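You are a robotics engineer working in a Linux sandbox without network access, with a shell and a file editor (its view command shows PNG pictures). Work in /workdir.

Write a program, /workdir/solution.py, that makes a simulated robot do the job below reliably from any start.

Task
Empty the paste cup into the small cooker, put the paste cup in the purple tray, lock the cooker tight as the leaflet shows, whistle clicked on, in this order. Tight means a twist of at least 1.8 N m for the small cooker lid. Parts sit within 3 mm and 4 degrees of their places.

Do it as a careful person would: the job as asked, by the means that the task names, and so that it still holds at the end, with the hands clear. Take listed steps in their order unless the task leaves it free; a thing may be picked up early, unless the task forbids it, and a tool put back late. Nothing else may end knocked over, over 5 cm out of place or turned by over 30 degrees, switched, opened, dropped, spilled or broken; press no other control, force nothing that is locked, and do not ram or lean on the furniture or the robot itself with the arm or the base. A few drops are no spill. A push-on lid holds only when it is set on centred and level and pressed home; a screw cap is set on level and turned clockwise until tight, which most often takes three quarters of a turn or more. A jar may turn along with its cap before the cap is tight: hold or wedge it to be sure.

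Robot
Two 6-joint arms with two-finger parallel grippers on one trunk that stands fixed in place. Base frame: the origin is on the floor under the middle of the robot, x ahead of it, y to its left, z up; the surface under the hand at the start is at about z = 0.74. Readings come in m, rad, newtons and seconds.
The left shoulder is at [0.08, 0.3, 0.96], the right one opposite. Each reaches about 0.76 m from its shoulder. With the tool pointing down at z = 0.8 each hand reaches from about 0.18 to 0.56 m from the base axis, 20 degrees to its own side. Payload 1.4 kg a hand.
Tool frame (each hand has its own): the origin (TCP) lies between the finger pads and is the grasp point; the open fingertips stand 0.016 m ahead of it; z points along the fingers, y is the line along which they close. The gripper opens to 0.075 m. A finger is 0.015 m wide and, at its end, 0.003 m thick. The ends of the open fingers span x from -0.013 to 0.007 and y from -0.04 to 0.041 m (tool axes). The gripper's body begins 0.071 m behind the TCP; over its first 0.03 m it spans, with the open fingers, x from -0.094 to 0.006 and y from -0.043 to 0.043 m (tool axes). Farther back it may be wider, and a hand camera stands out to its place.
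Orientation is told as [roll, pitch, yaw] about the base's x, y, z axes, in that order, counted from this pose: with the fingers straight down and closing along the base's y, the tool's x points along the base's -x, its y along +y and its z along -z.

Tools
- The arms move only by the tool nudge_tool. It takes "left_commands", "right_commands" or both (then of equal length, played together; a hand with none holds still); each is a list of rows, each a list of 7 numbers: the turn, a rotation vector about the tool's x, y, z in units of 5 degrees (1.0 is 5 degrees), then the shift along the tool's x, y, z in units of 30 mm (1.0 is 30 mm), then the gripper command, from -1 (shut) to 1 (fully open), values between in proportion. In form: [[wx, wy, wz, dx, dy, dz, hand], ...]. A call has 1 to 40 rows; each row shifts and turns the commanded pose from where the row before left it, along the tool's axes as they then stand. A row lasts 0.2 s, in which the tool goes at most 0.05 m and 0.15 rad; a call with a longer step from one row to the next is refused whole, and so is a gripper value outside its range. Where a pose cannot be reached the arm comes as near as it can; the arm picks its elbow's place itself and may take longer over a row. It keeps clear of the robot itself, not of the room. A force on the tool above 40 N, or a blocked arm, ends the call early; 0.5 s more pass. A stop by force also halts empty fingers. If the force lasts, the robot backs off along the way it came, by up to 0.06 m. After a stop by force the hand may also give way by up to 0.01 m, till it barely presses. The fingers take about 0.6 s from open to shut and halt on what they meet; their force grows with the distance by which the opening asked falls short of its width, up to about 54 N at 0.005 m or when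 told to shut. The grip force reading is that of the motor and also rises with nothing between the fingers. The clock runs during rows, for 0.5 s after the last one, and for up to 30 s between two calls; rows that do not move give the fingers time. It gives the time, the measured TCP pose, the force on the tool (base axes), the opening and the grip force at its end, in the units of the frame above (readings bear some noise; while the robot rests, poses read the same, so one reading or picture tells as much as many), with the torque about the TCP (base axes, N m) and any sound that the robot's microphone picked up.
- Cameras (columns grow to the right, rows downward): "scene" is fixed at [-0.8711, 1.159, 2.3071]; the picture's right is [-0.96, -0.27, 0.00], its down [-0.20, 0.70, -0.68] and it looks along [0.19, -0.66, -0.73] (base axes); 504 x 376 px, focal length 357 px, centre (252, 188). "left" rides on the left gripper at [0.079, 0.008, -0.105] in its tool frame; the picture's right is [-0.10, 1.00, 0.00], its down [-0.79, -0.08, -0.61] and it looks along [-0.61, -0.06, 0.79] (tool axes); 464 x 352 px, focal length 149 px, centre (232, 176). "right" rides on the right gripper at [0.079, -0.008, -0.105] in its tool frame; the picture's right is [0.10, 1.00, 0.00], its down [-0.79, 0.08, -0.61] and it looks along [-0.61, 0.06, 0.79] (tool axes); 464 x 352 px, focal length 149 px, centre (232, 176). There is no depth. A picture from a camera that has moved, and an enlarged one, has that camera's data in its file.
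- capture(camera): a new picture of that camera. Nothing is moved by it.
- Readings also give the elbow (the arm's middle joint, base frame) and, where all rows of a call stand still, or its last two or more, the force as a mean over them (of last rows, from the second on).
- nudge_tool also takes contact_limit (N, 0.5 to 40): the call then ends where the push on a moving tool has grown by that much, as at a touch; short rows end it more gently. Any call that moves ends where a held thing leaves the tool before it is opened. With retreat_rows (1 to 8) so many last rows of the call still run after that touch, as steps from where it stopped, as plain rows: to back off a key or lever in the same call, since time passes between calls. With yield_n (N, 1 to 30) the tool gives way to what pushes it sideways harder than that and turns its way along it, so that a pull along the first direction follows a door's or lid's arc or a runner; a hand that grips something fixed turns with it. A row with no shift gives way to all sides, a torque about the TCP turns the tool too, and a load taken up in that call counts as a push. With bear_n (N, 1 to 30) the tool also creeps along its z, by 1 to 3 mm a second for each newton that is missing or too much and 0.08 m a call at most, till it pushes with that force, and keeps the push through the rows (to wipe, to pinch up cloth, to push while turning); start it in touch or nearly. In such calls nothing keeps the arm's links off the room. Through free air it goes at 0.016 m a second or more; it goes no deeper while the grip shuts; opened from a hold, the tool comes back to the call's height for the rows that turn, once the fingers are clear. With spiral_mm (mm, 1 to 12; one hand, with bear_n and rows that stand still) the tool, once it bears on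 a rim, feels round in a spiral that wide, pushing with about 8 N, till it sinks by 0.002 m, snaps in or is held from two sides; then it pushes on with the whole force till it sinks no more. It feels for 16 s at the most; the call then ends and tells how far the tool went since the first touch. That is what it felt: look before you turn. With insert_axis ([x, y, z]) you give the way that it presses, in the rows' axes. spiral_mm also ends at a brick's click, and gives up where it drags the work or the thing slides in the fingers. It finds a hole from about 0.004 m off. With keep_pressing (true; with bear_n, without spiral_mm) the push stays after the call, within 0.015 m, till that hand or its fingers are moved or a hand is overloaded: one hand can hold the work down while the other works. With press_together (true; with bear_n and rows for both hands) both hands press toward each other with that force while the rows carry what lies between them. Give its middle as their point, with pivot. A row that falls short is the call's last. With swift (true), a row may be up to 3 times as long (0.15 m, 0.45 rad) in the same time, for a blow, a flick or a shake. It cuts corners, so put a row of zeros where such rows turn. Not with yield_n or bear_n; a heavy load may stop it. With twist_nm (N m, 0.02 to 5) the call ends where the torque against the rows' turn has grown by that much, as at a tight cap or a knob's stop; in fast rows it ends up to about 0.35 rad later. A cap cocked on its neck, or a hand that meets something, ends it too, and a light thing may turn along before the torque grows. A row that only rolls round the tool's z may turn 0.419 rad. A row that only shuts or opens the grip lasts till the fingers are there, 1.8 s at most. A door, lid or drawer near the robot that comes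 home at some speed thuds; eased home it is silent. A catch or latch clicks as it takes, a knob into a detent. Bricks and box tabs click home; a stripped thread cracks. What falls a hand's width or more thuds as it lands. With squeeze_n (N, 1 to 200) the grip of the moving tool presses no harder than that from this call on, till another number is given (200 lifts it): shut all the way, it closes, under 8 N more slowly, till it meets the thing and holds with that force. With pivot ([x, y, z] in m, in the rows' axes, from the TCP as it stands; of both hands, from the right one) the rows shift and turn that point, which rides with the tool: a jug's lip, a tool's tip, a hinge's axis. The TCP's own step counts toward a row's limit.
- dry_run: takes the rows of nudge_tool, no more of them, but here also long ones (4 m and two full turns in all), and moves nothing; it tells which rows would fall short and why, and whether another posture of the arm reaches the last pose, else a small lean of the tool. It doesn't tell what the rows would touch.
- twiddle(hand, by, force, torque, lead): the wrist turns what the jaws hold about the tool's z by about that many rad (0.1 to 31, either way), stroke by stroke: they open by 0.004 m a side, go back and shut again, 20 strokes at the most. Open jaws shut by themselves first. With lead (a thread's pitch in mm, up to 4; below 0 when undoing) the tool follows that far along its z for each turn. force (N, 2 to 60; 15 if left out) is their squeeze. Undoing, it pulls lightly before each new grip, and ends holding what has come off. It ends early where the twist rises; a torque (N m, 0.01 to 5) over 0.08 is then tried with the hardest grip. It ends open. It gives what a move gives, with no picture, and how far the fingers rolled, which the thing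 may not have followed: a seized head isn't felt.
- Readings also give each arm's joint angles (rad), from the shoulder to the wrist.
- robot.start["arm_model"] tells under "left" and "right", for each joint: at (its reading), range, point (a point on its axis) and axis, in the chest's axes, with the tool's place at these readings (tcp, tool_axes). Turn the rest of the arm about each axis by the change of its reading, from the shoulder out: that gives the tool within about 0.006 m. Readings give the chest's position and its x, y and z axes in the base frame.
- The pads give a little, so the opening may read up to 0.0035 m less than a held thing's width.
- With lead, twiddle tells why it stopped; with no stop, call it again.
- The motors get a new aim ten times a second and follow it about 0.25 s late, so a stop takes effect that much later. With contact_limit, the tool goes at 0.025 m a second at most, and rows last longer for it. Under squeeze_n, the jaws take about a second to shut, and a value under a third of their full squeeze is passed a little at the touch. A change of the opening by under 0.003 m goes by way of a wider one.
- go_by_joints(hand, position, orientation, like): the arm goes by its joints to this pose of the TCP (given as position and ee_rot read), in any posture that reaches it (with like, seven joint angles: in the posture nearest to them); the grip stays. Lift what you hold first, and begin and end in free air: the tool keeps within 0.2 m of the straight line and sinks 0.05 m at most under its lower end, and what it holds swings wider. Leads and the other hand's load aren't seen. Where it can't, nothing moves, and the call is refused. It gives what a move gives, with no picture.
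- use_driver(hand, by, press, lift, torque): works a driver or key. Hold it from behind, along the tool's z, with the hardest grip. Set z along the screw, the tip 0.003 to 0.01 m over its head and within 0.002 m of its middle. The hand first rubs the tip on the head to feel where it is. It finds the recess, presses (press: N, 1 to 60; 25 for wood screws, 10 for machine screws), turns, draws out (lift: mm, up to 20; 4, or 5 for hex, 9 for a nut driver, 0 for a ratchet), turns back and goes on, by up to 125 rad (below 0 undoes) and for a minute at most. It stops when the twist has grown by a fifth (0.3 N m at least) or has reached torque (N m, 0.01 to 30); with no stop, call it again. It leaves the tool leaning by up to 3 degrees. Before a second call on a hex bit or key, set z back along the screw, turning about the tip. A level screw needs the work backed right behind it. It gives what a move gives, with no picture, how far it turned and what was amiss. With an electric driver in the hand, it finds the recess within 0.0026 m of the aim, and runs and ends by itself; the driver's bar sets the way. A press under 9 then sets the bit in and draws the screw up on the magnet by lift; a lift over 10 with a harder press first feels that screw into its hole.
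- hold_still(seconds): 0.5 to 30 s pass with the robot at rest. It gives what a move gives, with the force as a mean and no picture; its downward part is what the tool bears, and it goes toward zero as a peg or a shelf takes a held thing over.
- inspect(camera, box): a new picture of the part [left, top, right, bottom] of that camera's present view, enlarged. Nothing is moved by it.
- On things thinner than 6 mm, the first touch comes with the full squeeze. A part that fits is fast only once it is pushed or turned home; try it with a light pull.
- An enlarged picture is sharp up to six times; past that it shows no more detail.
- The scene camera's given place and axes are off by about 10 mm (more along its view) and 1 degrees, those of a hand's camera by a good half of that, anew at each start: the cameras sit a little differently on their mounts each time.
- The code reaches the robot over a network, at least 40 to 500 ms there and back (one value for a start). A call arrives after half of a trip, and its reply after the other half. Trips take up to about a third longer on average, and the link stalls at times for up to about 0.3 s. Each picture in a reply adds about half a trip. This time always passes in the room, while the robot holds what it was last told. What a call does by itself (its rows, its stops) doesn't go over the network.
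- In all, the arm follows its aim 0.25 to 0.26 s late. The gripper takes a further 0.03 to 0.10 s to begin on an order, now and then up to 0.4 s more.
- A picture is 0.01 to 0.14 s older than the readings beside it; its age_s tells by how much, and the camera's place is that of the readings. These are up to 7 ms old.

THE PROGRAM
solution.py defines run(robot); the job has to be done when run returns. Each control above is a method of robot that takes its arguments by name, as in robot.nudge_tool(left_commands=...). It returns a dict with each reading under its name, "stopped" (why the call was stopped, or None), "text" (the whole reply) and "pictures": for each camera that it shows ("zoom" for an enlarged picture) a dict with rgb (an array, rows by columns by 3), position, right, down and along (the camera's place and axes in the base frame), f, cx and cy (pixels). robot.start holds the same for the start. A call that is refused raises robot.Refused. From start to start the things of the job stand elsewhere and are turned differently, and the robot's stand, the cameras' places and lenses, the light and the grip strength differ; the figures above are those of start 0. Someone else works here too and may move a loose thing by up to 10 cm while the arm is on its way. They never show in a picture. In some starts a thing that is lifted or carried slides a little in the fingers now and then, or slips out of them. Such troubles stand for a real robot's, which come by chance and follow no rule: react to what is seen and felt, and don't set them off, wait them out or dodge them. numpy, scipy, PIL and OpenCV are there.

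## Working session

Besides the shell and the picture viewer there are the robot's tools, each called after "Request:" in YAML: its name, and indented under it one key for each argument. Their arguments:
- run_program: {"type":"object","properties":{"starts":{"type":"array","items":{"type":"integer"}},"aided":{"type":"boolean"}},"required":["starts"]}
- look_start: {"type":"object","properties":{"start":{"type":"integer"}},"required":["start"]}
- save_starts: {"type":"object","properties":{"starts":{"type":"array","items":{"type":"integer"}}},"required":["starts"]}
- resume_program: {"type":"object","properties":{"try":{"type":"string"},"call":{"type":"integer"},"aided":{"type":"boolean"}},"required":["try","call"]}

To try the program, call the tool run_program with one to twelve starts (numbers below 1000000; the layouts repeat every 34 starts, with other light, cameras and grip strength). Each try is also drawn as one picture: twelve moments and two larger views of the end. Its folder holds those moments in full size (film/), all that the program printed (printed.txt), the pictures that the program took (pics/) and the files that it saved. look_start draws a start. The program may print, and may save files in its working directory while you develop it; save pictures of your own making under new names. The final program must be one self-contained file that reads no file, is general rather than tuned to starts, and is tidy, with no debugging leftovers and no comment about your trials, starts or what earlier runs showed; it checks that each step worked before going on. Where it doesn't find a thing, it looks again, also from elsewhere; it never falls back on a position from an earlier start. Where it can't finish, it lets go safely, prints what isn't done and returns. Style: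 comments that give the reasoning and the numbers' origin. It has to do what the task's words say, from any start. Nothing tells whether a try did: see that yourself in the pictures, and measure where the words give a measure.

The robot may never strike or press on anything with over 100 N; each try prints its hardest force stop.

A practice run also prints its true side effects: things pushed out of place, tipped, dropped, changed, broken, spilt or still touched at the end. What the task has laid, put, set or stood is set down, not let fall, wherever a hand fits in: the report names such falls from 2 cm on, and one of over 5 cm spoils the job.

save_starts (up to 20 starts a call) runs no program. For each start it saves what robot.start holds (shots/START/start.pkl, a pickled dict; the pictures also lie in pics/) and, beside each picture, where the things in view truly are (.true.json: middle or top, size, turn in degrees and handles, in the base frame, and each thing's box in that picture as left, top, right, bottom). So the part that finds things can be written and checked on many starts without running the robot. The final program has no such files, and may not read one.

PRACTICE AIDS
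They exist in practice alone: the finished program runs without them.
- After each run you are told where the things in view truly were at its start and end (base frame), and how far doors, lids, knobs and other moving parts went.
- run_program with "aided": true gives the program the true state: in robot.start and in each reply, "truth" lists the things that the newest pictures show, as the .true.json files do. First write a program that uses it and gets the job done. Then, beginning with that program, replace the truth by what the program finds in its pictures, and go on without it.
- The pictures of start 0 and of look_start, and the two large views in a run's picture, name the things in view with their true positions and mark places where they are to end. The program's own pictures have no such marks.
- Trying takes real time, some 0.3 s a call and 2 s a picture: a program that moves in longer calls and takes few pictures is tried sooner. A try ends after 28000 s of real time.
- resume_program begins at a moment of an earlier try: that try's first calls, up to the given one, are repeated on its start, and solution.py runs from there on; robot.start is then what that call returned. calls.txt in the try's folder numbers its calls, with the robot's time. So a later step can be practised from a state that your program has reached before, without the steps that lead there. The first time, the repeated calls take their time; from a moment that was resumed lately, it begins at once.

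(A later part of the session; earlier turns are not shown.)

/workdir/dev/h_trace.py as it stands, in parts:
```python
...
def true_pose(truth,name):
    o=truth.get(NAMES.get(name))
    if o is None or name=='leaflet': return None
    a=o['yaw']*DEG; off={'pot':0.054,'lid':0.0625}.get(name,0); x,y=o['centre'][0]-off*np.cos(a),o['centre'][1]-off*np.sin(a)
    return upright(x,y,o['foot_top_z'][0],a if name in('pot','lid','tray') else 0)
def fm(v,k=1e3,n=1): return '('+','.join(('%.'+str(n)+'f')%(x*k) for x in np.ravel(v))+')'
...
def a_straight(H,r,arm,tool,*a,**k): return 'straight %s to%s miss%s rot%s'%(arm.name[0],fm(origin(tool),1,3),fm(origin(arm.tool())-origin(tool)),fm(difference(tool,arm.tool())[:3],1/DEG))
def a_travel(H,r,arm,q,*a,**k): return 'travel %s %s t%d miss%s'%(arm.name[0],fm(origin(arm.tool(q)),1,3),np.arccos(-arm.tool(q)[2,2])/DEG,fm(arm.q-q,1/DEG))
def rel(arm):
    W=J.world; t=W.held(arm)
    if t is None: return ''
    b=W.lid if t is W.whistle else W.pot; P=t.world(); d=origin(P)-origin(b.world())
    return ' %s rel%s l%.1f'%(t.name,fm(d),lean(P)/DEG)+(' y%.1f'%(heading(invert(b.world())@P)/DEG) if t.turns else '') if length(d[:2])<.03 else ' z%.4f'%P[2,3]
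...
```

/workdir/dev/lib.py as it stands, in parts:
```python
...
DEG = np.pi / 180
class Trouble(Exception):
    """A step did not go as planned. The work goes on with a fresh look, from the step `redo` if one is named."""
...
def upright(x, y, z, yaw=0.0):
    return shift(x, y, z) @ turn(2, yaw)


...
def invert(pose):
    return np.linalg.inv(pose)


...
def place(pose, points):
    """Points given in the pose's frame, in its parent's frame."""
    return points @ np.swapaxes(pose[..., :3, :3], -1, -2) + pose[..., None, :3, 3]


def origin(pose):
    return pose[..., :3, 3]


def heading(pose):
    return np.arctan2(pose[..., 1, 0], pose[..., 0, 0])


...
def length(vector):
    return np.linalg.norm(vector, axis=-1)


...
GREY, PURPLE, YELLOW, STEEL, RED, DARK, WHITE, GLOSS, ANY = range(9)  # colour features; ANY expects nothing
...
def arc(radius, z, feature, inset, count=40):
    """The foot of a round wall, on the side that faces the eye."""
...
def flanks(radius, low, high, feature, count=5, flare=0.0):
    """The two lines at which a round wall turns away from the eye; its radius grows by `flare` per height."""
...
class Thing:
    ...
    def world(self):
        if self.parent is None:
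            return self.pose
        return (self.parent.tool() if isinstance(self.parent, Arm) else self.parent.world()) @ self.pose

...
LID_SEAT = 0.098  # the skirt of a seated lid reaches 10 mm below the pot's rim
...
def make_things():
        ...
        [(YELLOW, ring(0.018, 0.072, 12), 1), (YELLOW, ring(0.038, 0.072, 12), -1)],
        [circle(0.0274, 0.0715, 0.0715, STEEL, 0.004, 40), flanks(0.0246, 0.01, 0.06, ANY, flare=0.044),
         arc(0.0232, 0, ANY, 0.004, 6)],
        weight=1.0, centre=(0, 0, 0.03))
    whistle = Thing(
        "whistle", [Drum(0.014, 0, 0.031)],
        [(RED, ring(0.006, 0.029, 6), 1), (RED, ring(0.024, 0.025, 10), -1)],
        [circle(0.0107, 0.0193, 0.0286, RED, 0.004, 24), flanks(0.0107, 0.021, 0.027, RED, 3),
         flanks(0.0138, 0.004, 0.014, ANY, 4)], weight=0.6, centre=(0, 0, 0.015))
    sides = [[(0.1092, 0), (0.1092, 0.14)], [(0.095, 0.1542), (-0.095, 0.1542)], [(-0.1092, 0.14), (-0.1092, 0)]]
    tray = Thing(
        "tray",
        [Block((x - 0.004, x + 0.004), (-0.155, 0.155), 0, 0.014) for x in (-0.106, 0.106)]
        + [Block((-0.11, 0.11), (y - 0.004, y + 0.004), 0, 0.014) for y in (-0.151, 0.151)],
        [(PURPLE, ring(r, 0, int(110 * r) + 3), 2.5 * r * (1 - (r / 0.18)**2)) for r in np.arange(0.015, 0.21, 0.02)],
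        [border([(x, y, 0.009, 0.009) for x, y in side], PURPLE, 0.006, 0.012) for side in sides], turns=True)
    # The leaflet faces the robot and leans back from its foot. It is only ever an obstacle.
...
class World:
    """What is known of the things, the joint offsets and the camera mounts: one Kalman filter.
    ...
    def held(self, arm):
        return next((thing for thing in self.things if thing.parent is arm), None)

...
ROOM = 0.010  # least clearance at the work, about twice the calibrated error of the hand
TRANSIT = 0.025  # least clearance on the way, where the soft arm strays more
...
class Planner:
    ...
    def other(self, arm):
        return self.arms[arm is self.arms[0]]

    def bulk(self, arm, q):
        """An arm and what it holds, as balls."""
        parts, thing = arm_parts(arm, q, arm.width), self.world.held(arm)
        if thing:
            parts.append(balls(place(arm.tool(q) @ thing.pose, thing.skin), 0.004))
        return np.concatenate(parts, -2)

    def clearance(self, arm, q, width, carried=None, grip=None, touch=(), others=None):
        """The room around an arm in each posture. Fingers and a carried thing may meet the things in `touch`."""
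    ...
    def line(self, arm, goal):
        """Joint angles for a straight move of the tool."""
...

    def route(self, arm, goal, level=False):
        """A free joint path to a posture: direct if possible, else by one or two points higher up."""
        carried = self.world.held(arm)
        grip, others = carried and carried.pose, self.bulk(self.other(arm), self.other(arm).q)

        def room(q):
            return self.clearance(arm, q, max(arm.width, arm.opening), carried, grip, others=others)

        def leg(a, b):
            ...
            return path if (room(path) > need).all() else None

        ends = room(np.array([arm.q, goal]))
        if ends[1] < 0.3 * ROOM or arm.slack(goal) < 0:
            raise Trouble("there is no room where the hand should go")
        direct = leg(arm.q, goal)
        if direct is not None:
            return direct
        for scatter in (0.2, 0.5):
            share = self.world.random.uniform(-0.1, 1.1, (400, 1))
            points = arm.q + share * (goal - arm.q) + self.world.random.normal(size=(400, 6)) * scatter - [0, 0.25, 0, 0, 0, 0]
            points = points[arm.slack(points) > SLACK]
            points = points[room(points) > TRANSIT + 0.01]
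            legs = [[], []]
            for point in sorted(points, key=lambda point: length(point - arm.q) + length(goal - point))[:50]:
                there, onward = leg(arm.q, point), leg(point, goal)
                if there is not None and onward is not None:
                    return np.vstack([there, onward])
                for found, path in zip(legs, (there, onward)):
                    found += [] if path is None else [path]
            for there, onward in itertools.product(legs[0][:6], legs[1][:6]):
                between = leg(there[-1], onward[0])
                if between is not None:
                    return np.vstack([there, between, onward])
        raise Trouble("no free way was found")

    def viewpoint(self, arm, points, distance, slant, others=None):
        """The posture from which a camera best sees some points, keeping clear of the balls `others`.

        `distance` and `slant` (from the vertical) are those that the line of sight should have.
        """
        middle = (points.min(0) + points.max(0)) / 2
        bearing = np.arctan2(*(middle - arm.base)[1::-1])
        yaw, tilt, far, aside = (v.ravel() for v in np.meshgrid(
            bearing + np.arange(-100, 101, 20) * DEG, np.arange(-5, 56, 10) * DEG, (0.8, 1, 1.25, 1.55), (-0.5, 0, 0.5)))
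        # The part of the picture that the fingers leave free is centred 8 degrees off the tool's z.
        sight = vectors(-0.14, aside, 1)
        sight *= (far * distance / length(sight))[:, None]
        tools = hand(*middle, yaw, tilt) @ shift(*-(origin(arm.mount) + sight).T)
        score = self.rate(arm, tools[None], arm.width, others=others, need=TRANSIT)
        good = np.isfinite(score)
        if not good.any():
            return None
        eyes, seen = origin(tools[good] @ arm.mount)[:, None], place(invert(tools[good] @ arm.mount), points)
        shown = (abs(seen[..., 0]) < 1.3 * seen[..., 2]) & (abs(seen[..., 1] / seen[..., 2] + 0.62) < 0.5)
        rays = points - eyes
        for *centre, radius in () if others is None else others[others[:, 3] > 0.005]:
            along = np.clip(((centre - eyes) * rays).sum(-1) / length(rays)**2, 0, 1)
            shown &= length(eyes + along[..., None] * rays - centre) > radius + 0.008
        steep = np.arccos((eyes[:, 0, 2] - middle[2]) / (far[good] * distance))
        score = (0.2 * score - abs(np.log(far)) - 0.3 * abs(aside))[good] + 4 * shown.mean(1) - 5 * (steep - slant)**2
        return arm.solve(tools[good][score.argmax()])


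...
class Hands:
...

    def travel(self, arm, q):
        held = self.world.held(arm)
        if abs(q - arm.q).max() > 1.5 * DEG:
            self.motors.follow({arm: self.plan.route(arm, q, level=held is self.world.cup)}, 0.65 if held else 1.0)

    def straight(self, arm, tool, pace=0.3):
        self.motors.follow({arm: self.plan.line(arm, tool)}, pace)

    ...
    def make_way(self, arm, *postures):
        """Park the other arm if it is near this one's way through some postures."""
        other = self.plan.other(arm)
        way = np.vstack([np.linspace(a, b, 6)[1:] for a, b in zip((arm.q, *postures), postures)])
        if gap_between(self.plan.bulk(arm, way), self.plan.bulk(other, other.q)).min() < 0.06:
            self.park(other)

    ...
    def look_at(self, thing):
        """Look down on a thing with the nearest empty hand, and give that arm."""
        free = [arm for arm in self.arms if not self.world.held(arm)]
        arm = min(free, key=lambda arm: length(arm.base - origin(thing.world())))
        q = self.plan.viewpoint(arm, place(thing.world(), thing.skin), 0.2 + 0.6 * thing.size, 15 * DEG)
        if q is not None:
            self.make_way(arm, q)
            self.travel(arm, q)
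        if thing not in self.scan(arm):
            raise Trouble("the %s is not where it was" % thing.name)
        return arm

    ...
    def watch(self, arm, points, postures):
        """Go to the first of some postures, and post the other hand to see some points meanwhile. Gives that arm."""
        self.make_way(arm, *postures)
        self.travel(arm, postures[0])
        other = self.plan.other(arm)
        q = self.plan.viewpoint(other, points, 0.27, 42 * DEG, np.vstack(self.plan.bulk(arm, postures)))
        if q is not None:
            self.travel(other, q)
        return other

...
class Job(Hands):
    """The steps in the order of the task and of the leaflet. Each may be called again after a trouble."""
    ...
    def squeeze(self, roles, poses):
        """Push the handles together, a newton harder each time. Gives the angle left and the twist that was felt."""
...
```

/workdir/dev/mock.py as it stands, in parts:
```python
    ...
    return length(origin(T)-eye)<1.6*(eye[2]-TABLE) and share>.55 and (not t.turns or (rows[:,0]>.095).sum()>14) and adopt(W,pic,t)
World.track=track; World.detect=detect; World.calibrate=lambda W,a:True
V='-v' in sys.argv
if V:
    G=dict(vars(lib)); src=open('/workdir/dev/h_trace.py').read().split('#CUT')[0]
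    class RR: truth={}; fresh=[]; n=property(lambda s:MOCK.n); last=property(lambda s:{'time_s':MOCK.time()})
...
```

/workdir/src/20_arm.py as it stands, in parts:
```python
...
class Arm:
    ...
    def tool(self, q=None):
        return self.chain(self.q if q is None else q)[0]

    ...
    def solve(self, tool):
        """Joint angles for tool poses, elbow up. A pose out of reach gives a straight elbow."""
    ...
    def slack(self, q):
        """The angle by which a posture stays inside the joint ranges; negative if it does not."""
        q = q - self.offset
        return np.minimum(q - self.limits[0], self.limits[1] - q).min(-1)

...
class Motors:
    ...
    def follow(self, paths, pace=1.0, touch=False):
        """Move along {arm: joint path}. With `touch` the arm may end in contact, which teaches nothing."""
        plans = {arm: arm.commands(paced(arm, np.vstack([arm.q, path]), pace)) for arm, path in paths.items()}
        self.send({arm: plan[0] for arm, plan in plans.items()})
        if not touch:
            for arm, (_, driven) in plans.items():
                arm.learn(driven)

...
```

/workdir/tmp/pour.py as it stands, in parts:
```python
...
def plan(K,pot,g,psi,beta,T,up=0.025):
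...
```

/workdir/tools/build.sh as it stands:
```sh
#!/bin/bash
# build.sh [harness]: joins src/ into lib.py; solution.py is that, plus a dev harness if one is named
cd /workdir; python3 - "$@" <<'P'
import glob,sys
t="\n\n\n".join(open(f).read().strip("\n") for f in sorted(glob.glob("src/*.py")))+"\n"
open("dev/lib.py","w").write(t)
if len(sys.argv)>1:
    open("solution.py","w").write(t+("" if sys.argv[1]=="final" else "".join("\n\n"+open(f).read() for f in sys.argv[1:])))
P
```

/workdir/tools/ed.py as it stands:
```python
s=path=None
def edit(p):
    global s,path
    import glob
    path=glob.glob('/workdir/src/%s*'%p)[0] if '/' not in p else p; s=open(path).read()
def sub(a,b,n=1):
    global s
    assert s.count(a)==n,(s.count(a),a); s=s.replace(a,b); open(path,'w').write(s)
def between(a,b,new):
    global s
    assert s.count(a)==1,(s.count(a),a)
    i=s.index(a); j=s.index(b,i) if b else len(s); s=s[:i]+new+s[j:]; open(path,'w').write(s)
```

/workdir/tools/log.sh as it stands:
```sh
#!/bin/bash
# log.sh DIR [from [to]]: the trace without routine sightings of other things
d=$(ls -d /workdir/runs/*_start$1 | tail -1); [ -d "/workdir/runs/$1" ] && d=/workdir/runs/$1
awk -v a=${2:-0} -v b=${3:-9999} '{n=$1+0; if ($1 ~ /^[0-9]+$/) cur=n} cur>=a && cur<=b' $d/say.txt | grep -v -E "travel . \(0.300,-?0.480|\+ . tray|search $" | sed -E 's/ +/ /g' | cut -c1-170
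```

```bash
cd /workdir && PYTHONPATH=tools python3 - <<'E'
from ed import *
edit('50')
between('    def route(self, arm, goal, level=False):','        for scatter in (0.2, 0.5):','''    def route(self, arm, goal, detours=True):
        """A free joint path to a posture: direct if possible, else by one or two points higher up; or None."""
        carried = self.world.held(arm)
        grip, others = carried and carried.pose, self.bulk(self.other(arm), self.other(arm).q)

        def room(q):
            return self.clearance(arm, q, max(arm.width, arm.opening), carried, grip, others=others)

        def leg(a, b):
            path = np.linspace(a, b, int(abs(b - a) @ [25, 25, 20, 10, 10, 4]) + 2)
            if carried is self.world.cup:  # it has to stay upright
                poses = arm.tool(path) @ grip
                path = arm.solve(upright(*origin(poses).T, heading(poses)) @ invert(grip))
                if arm.slack(path).min() < DEG or abs(np.diff(path, axis=0)).max() > 25 * DEG:
                    return None
            # Near its ends a path needs no more room than they have themselves.
            away = [length(origin(arm.tool(path)) - origin(arm.tool(end))) for end in (arm.q, goal)]
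            need = np.minimum(TRANSIT, np.minimum(*(own - 0.002 + 0.15 * far for own, far in zip(ends, away))))
            return path if (room(path) > need).all() else None

        ends = room(np.array([arm.q, goal]))
        if ends[1] < 0.3 * ROOM or arm.slack(goal) < 0:
            return None
        direct = leg(arm.q, goal)
        if direct is not None or not detours:
            return direct
''')
sub('''        raise Trouble("no free way was found")
''','''        return None
''')
sub('''    def viewpoint(self, arm, points, distance, slant, others=None):
        """The posture from which a camera best sees some points, keeping clear of the balls `others`.
''','''    def viewpoints(self, arm, points, distance, slant, others=None):
        """A few unlike postures from which a camera sees some points, best first, clear of the balls `others`.
''')
sub('''        if not good.any():
            return None
        eyes''','''        if not good.any():
            return []
        eyes''')
sub('''        return arm.solve(tools[good][score.argmax()])''','''        postures, order = [], np.argsort(-score)
        for q in arm.solve(tools[good][order[score[order] > score.max() - 0.8]]):
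            if all(length(q - better) > 0.4 for better in postures):
                postures.append(q)
        return postures[:8]''')
edit('60')
between('    def travel(self, arm, q):','    def straight(','''    def travel(self, arm, *postures):
        """Go to the first of some postures to which the way is direct, or failing that, to which there is any."""
        for detours, q in [(False, q) for q in postures] + [(True, q) for q in postures[:2]]:
            if abs(q - arm.q).max() < 1.5 * DEG:
                return
            path = self.plan.route(arm, q, detours)
            if path is not None:
                return self.motors.follow({arm: path}, 0.65 if self.world.held(arm) else 1.0)
        raise Trouble("no free way was found")

''')
sub('''        q = self.plan.viewpoint(arm, place(thing.world(), thing.skin), 0.2 + 0.6 * thing.size, 15 * DEG)
        if q is not None:
            self.make_way(arm, q)
            self.travel(arm, q)
''','''        views = self.plan.viewpoints(arm, place(thing.world(), thing.skin), 0.2 + 0.6 * thing.size, 15 * DEG)
        self.make_way(arm, arm.q, *views[:1])
        self.travel(arm, *views)
''')
sub('''        q = self.plan.viewpoint(other, points, 0.27, 42 * DEG, np.vstack(self.plan.bulk(arm, postures)))
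        if q is not None:
            self.travel(other, q)
''','''        views = self.plan.viewpoints(other, points, 0.27, 42 * DEG, np.vstack(self.plan.bulk(arm, postures)))
        if views:
            self.travel(other, *views)
''')
edit('30')
sub('''         flanks(0.0138, 0.004, 0.014, ANY, 4)], weight''','''         flanks(0.0138, 0.004, 0.014, ANY, 4), arc(0.0138, 0, ANY, 0.004, 12)], weight''')
edit('/workdir/dev/mock.py')
sub("World.track=track;","""def squeeze(J,roles,poses):
    MOCK.W.lid.pose=upright(0,0,LID_SEAT,0); J.motors.follow({a:J.plan.line(a,t) for a,t in poses(0,0).items()},.15,touch=True); MOCK.t+=25; return 0.,2.5
Job.squeeze=squeeze; World.track=track;""")
edit('/workdir/dev/h_trace.py')
between("def a_travel","def rel(","""def a_travel(H,r,arm,*qs): return 'travel %s %s t%d miss%s'%(arm.name[0],fm(origin(arm.tool()),1,3),np.arccos(-arm.tool()[2,2])/DEG,fm(min((arm.q-q for q in qs),key=length),1/DEG))
""")
E
sed -i 's/travel . \\(0.300,-?0.480|/travel . \\(0.(29|30).,-?0.4[78].,1.0|/' tools/log.sh; tools/build.sh dev/rec.py dev/h_trace.py; export OMP_NUM_THREADS=1 OPENBLAS_NUM_THREADS=1; (python3 dev/mock.py 0 4  > tmp/a.txt 2>&1 & python3 dev/mock.py 2 5 > tmp/b.txt 2>&1; wait); cut -c1-300 tmp/a.txt tmp/b.txt
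```

```text
0 t329 c124 p45 C g0.5 l2.0/26.2 w2.0  | OK 
4 t319 c116 p41 C g0.3 l2.1/26.4 w2.1  | OK 
2 t333 c122 p44 C g0.5 l2.5/26.2 w1.9  | OK 
5 t322 c115 p41 C g0.2 l1.1/25.7 w1.8  | OK 
```

```bash
cd /workdir && ls && wc -l src/*.py && cat src/00_head.py src/10_geometry.py src/20_arm.py
```

```text
dev
old
pics
runs
shots
solution.py
src
start0
tmp
tools
   18 src/00_head.py
   83 src/10_geometry.py
  236 src/20_arm.py
  257 src/30_things.py
  342 src/40_vision.py
  326 src/50_plan.py
  289 src/60_hands.py
  223 src/70_job.py
 1774 total
"""Load and lock a small pressure cooker with two arms and their hand cameras."""
import itertools

import cv2
import numpy as np
from scipy.spatial.distance import cdist
from scipy.spatial.transform import Rotation

TABLE = 0.74  # height of the table top, from the robot's description
DEG = np.pi / 180


class Trouble(Exception):
    """A step did not go as planned. The work goes on with a fresh look, from the step `redo` if one is named."""

    def __init__(self, what, redo=None):
        super().__init__(what)
        self.redo = redo
# ------------------------------------------------------------------ geometry
# Poses are 4 x 4 matrices; all helpers also take stacks of them.

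def turn(axis, angle):
    """A rotation about the x (0), y (1) or z (2) axis."""
    angle = np.asarray(angle, float)
    pose = np.tile(np.eye(4), angle.shape + (1, 1))
    i, j = (axis + 1) % 3, (axis + 2) % 3
    pose[..., i, i] = pose[..., j, j] = np.cos(angle)
    pose[..., j, i] = np.sin(angle)
    pose[..., i, j] = -np.sin(angle)
    return pose


def vectors(*parts):
    return np.stack(np.broadcast_arrays(*parts), -1).astype(float)


def shift(x=0.0, y=0.0, z=0.0):
    offset = vectors(x, y, z)
    pose = np.tile(np.eye(4), offset.shape[:-1] + (1, 1))
    pose[..., :3, 3] = offset
    return pose


def upright(x, y, z, yaw=0.0):
    return shift(x, y, z) @ turn(2, yaw)


def small_move(step):
    """The pose for a rotation vector and a shift, given as six numbers."""
    step = np.asarray(step, float)
    pose = shift(*np.moveaxis(step[..., 3:], -1, 0))
    pose[..., :3, :3] = Rotation.from_rotvec(step[..., :3]).as_matrix()
    return pose


def invert(pose):
    return np.linalg.inv(pose)


def difference(a, b):
    """Rotation vector and shift that lead from a to b, in a's axes."""
    step = invert(a) @ b
    return np.concatenate([Rotation.from_matrix(step[..., :3, :3]).as_rotvec(), step[..., :3, 3]], -1)


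def place(pose, points):
    """Points given in the pose's frame, in its parent's frame."""
    return points @ np.swapaxes(pose[..., :3, :3], -1, -2) + pose[..., None, :3, 3]


def origin(pose):
    return pose[..., :3, 3]


def heading(pose):
    return np.arctan2(pose[..., 1, 0], pose[..., 0, 0])


def lean(pose):
    return np.arccos(np.clip(pose[..., 2, 2], -1, 1))


def length(vector):
    return np.linalg.norm(vector, axis=-1)


def wrap(angle):
    return (angle + np.pi) % (2 * np.pi) - np.pi


def screws(axes, points):
    """Columns (spin, velocity at the base origin) for unit turns about lines."""
    return np.hstack([axes, np.cross(points, axes)]).T


DOWN = turn(1, np.pi)  # the tool's axes with the fingers straight down


def hand(x, y, z, yaw, tilt):
    """A tool pose whose fingers point `tilt` off straight down, toward `yaw`."""
    return upright(x, y, z, yaw) @ turn(1, -np.asarray(tilt)) @ DOWN
# ---------------------------------------------------------------------- arms

JOINTS = [0, 1, 3, 4, 5, 6]  # of the seven reported joints, the third is fixed
OPEN = 0.075
# How far a joint rests behind its command after a move (friction over stiffness), and its stiffness in
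# N m per rad. Both come from the joints' step responses; the lag is refined while the arm works.
LAG = np.array([0.4, 1.1, 0.85, 0.9, 0.6, 0.6]) * DEG
STIFFNESS = np.array([80.0, 80.0, 80.0, 10.0, 10.0, 10.0])
SCATTER = 0.7 * DEG  # sticking and slipping never changes the lag by more than this
SHOULDER = np.eye(6)[1]  # a positive turn of it lowers the hand


class Arm:
    """Kinematics and command state of one arm.

    Joint angles are base, shoulder, elbow, wrist pitch, wrist yaw and roll. They are always the true
    ones: the motors' readings plus `offset`, which the cameras calibrate.
    """

    def __init__(self, start, name):
        self.name = name
        self.side = 1 if name == "left" else -1
        model, chest = start["arm_model"][name], np.array(start["chest position"])
        point, axis = np.array(model["point"])[JOINTS] + chest, np.array(model["axis"])[JOINTS]
        tool = shift(*(chest + model["tcp"]))
        tool[:3, :3] = Rotation.from_matrix(np.transpose(model["tool_axes"])).as_matrix()
        wrist = point[5] + axis[5] * ((point[4] - point[5]) @ axis[5])  # where the last two axes cross
        self.base = np.r_[point[0, :2], point[1, 2]]
        self.links = length(np.diff([self.base, *point[1:4], wrist], axis=0))
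        self.wrist_to_tool = (origin(tool) - wrist) @ tool[:3, :3]
        self.offset = np.zeros(6)
        # The model's readings and ranges, carried over to the angles used here.
        self.q = self.solve(tool)
        self.sign = np.sign((self.screws()[:3].T * axis).sum(1))
        self.zero = self.q - self.sign * np.array(model["at"])[JOINTS]
        self.limits = np.sort(self.zero + self.sign * np.array(model["range"])[JOINTS].T, axis=0)
        self.limits[0, 2] = 15 * DEG  # a straighter elbow has no reach left to correct with
        self.read(start)
        self.command = self.q.copy()
        self.opening = OPEN
        self.lag, self.bias = LAG.copy(), np.zeros(6)  # the bias is the lead that the arm's own weight takes
        self.load = np.zeros(4)  # weight in N and its centre in tool axes
        self.travel = 0.0  # joint travel since the last calibration
        # The camera's nominal mount, from the robot's description.
        along = np.array([-0.610, -0.060 * self.side, 0.790])
        right = np.array([-0.060 * self.side, 0.610, 0.0])
        self.mount = shift(0.0792, 0.0079 * self.side, -0.1048)
        self.mount[:3, :3] = np.transpose([v / length(v) for v in (right, np.cross(along, right), along)])

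    def read(self, reply):
        """Take the joints from the reported tool pose, which has finer digits than the joint readings."""
        pose = shift(*reply[self.name + "_position"])
        pose[:3, :3] = Rotation.from_euler("xyz", reply[self.name + "_ee_rot"]).as_matrix()
        self.q = self.solve(pose @ DOWN) + self.offset
        self.width = reply[self.name + "_width"]
        self.wrench = np.r_[reply[self.name + "_wrist_torque"],
                            reply.get(self.name + "_mean force", reply[self.name + "_contact_force"])]

    def chain(self, q):
        """The tool pose, and the places of base, shoulder, elbow, wrist pitch joint and wrist centre."""
        base, shoulder, elbow, pitch, yaw, roll = np.moveaxis(q, -1, 0)
        slope = vectors(0, shoulder, shoulder + elbow, shoulder + elbow + pitch + np.pi / 2)
        out, drop = (np.cumsum(np.insert(self.links * f(slope), 0, 0, axis=-1), -1) for f in (np.cos, np.sin))
        points = self.base + vectors(out * np.cos(base)[..., None], out * np.sin(base)[..., None], -drop)
        tool = turn(2, base) @ turn(1, shoulder + elbow + pitch) @ turn(0, yaw) @ DOWN @ turn(2, roll)
        tool[..., :3, 3] = points[..., 4, :] + tool[..., :3, :3] @ self.wrist_to_tool
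        return tool, points

    def tool(self, q=None):
        return self.chain(self.q if q is None else q)[0]

    def camera(self):
        return self.tool() @ self.mount

    def solve(self, tool):
        """Joint angles for tool poses, elbow up. A pose out of reach gives a straight elbow."""
        x, y, z = np.moveaxis(origin(tool) - tool[..., :3, :3] @ self.wrist_to_tool - self.base, -1, 0)
        base = np.arctan2(y, x)
        seen = turn(2, -base) @ tool
        slope, yaw = np.arctan2(-seen[..., 0, 2], -seen[..., 2, 2]), np.arcsin(np.clip(seen[..., 1, 2], -1, 1))
        roll = heading(DOWN @ turn(0, -yaw) @ turn(1, -slope) @ seen)
        first, upper, fore, last = self.links
        out, drop = np.hypot(x, y) - first + last * np.sin(slope), -z - last * np.cos(slope)
        elbow = np.arccos(np.clip((out**2 + drop**2 - upper**2 - fore**2) / (2 * upper * fore), -1, 1))
        shoulder = np.arctan2(drop, out) - np.arctan2(fore * np.sin(elbow), upper + fore * np.cos(elbow))
        return vectors(base, shoulder, elbow, slope - shoulder - elbow, yaw, roll)

    def slack(self, q):
        """The angle by which a posture stays inside the joint ranges; negative if it does not."""
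        q = q - self.offset
        return np.minimum(q - self.limits[0], self.limits[1] - q).min(-1)

    def screws(self, q=None):
        q = self.q if q is None else q
        tool, points = self.chain(q)
        link = turn(2, q[0]) @ turn(1, q[1:4].sum())
        axes = np.array([[0, 0, 1], link[:3, 1], link[:3, 1], link[:3, 1], link[:3, 0], tool[:3, 2]])
        return screws(axes, points[[0, 1, 2, 3, 4, 4]])

    def jacobian(self, q, point):
        """The velocity of a point on the tool (tool axes) for each joint."""
        twist, at = self.screws(q), place(self.tool(q), np.array([point]))[0]
        return twist[3:] + np.cross(twist[:3].T, at).T

    def deflection(self, q, force, point):
        """How far the command must lead the joints for a point on the tool to exert a force."""
        return force @ self.jacobian(q, point) / STIFFNESS

    def sag(self, q):
        return self.deflection(q, np.array([0, 0, self.load[0]]), self.load[1:])

    def lead(self):
        """How far the command leads each joint, beyond what the weights take."""
        return self.command - (self.q - self.offset) - self.sag(self.q) - self.bias

    def aim(self, q, lead=0.0):
        """The command for a posture. With no lead, friction holds the joints equally well both ways."""
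        return np.clip(q - self.offset + self.sag(q) + self.bias + lead, *self.limits)

    def commands(self, path):
        """Commands that make the soft, sticky joints follow a path, and how each joint is driven at its end.

        A joint only moves once its command leads it by the friction lag, so the lead swings over to that
        lag as soon as the path asks for about 0.15 degrees in a new direction.
        """
        last, lead, commands, driven = self.q, self.lead(), [], np.zeros(6)
        for q in path:
            change, last = q - last, q
            lead = lead + 14 * change
            driven = np.where(abs(change) < 1e-9, driven, np.sign(lead) * (abs(lead) >= self.lag))
            lead = np.clip(lead, -self.lag, self.lag)
            commands.append(self.aim(q, lead))
        return np.array(commands), driven

    def learn(self, driven):
        """After a move through free air, each driven joint shows its lag. What is no mere scatter counts in full."""
        surprise = (self.lead() - driven * self.lag) * abs(driven)
        scatter = np.clip(surprise, -SCATTER, SCATTER)
        self.bias = self.bias + surprise - 0.7 * scatter
        self.lag = np.clip(self.lag + 0.1 * scatter * driven, 0.6 * LAG, 1.6 * LAG)


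def paced(arm, path, pace):
    """Resample a joint path into rows that start and end gently; pace 1 is about 0.2 m a second."""
    tools = arm.tool(path)
    steps = difference(tools[:-1], tools[1:])
    cost = np.max([length(steps[:, :3]) / 0.13, length(steps[:, 3:]) / 0.04,
                   abs(np.diff(path, axis=0)).max(1) / 0.16], axis=0) + 1e-9
    way = np.r_[0, np.cumsum(cost)]
    count = int(way[-1] / pace) + 3
    speed = np.minimum(np.minimum(np.arange(count) + 1, count - np.arange(count)), 3)
    marks = np.cumsum(speed) / speed.sum() * way[-1]
    return np.transpose([np.interp(marks, way, joint) for joint in path.T])


class Motors:
    """Sends joint commands to the robot as rows and keeps the arms' readings up to date."""

    def __init__(self, robot):
        self.robot = robot
        self.arms = [Arm(robot.start, name) for name in ("left", "right")]
        self.heard = ""

    def take(self, reply):
        for arm in self.arms:
            before = arm.q
            arm.read(reply)
            arm.travel += abs(arm.q - before).max()
        self.heard += " ".join(line for line in reply["text"].splitlines() if "heard" in line)

    def send(self, commands, rest=1, stray=12 * DEG):
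        """Play {arm: joint commands} together, then rest for some rows."""
        count = max(map(len, commands.values())) + rest
        poses = {}
        for arm, goals in commands.items():
            goals = np.vstack([arm.command, *goals])
            poses[arm] = arm.tool(goals[np.minimum(np.arange(count + 1), len(goals) - 1)])
            arm.command = goals[-1]
        steps = {arm: difference(pose[:-1], pose[1:]) for arm, pose in poses.items()}
        # A row may turn 0.15 rad and go 0.05 m; longer ones are cut into equal parts.
        parts = np.max([np.maximum(length(s[:, :3]) / 0.145, length(s[:, 3:]) / 0.048) for s in steps.values()], 0)
        rows = {arm: [] for arm in steps}
        for arm, (index, n) in itertools.product(steps, enumerate(parts.astype(int) + 1)):
            spin, way = steps[arm][index, :3] / n, steps[arm][index, 3:] / n
            for part in range(n):
                along = Rotation.from_rotvec(-spin * part).apply(way)
                rows[arm].append(np.r_[spin / (5 * DEG), along / 0.03, 2 * arm.opening / OPEN - 1].tolist())
        for first in range(0, len(rows[arm]), 40):
            reply = self.robot.nudge_tool(**{a.name + "_commands": r[first:first + 40] for a, r in rows.items()})
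            self.take(reply)
            if reply["stopped"]:
                self.give_up(commands, "the arm was stopped: " + reply["stopped"])
        # An arm that keeps clear of the robot falls short without a stop.
        if any(abs(arm.command - arm.q + arm.offset).max() > stray for arm in commands):
            self.give_up(commands, "the arm fell short")

    def give_up(self, arms, why):
        """After a stop the robot takes its command back to about where the arm stands."""
        for arm in arms:
            arm.command = arm.aim(arm.q)
        raise Trouble(why)

    def follow(self, paths, pace=1.0, touch=False):
        """Move along {arm: joint path}. With `touch` the arm may end in contact, which teaches nothing."""
        plans = {arm: arm.commands(paced(arm, np.vstack([arm.q, path]), pace)) for arm, path in paths.items()}
        self.send({arm: plan[0] for arm, plan in plans.items()})
        if not touch:
            for arm, (_, driven) in plans.items():
                arm.learn(driven)

    def adjust(self, arm, change):
        """Move joints by tiny angles: each must first take up its friction lag in that direction."""
        way, lead = np.sign(change), arm.lead()
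        lead = np.where(way == 0, lead, way * np.maximum(0.9 * arm.lag, way * lead))
        self.send({arm: [arm.aim(arm.q + change, lead)]})
        arm.learn(way)

    def sink(self, arm, point, depth):
        """Lower a point of the tool at 2 cm a second with the shoulder alone.

        Whatever friction does, the point then stays on one known arc. Each millimetre that it is
        stopped short presses with about 0.4 N.
        """
        angles = np.linspace(0, -depth / arm.jacobian(arm.q, point)[2, 1], int(abs(depth) / 0.004) + 2)
        self.send({arm: [arm.aim(arm.q + angle * SHOULDER, arm.lag * SHOULDER) for angle in angles]})

    def lean(self, arm, load):
        """Change the upward force that the arm exerts (N, and its point in tool axes), in a few even steps."""
        before, arm.load = arm.sag(arm.q), load
        goal = np.clip(arm.command + arm.sag(arm.q) - before, *arm.limits)
        self.send({arm: np.linspace(arm.command, goal, 5)[1:]})

    def jaws(self, arm, opening):
        """Set the opening while the arm rests without pushing."""
        arm.opening = opening
        self.send({arm: [arm.aim(arm.q)]}, rest=3)
```

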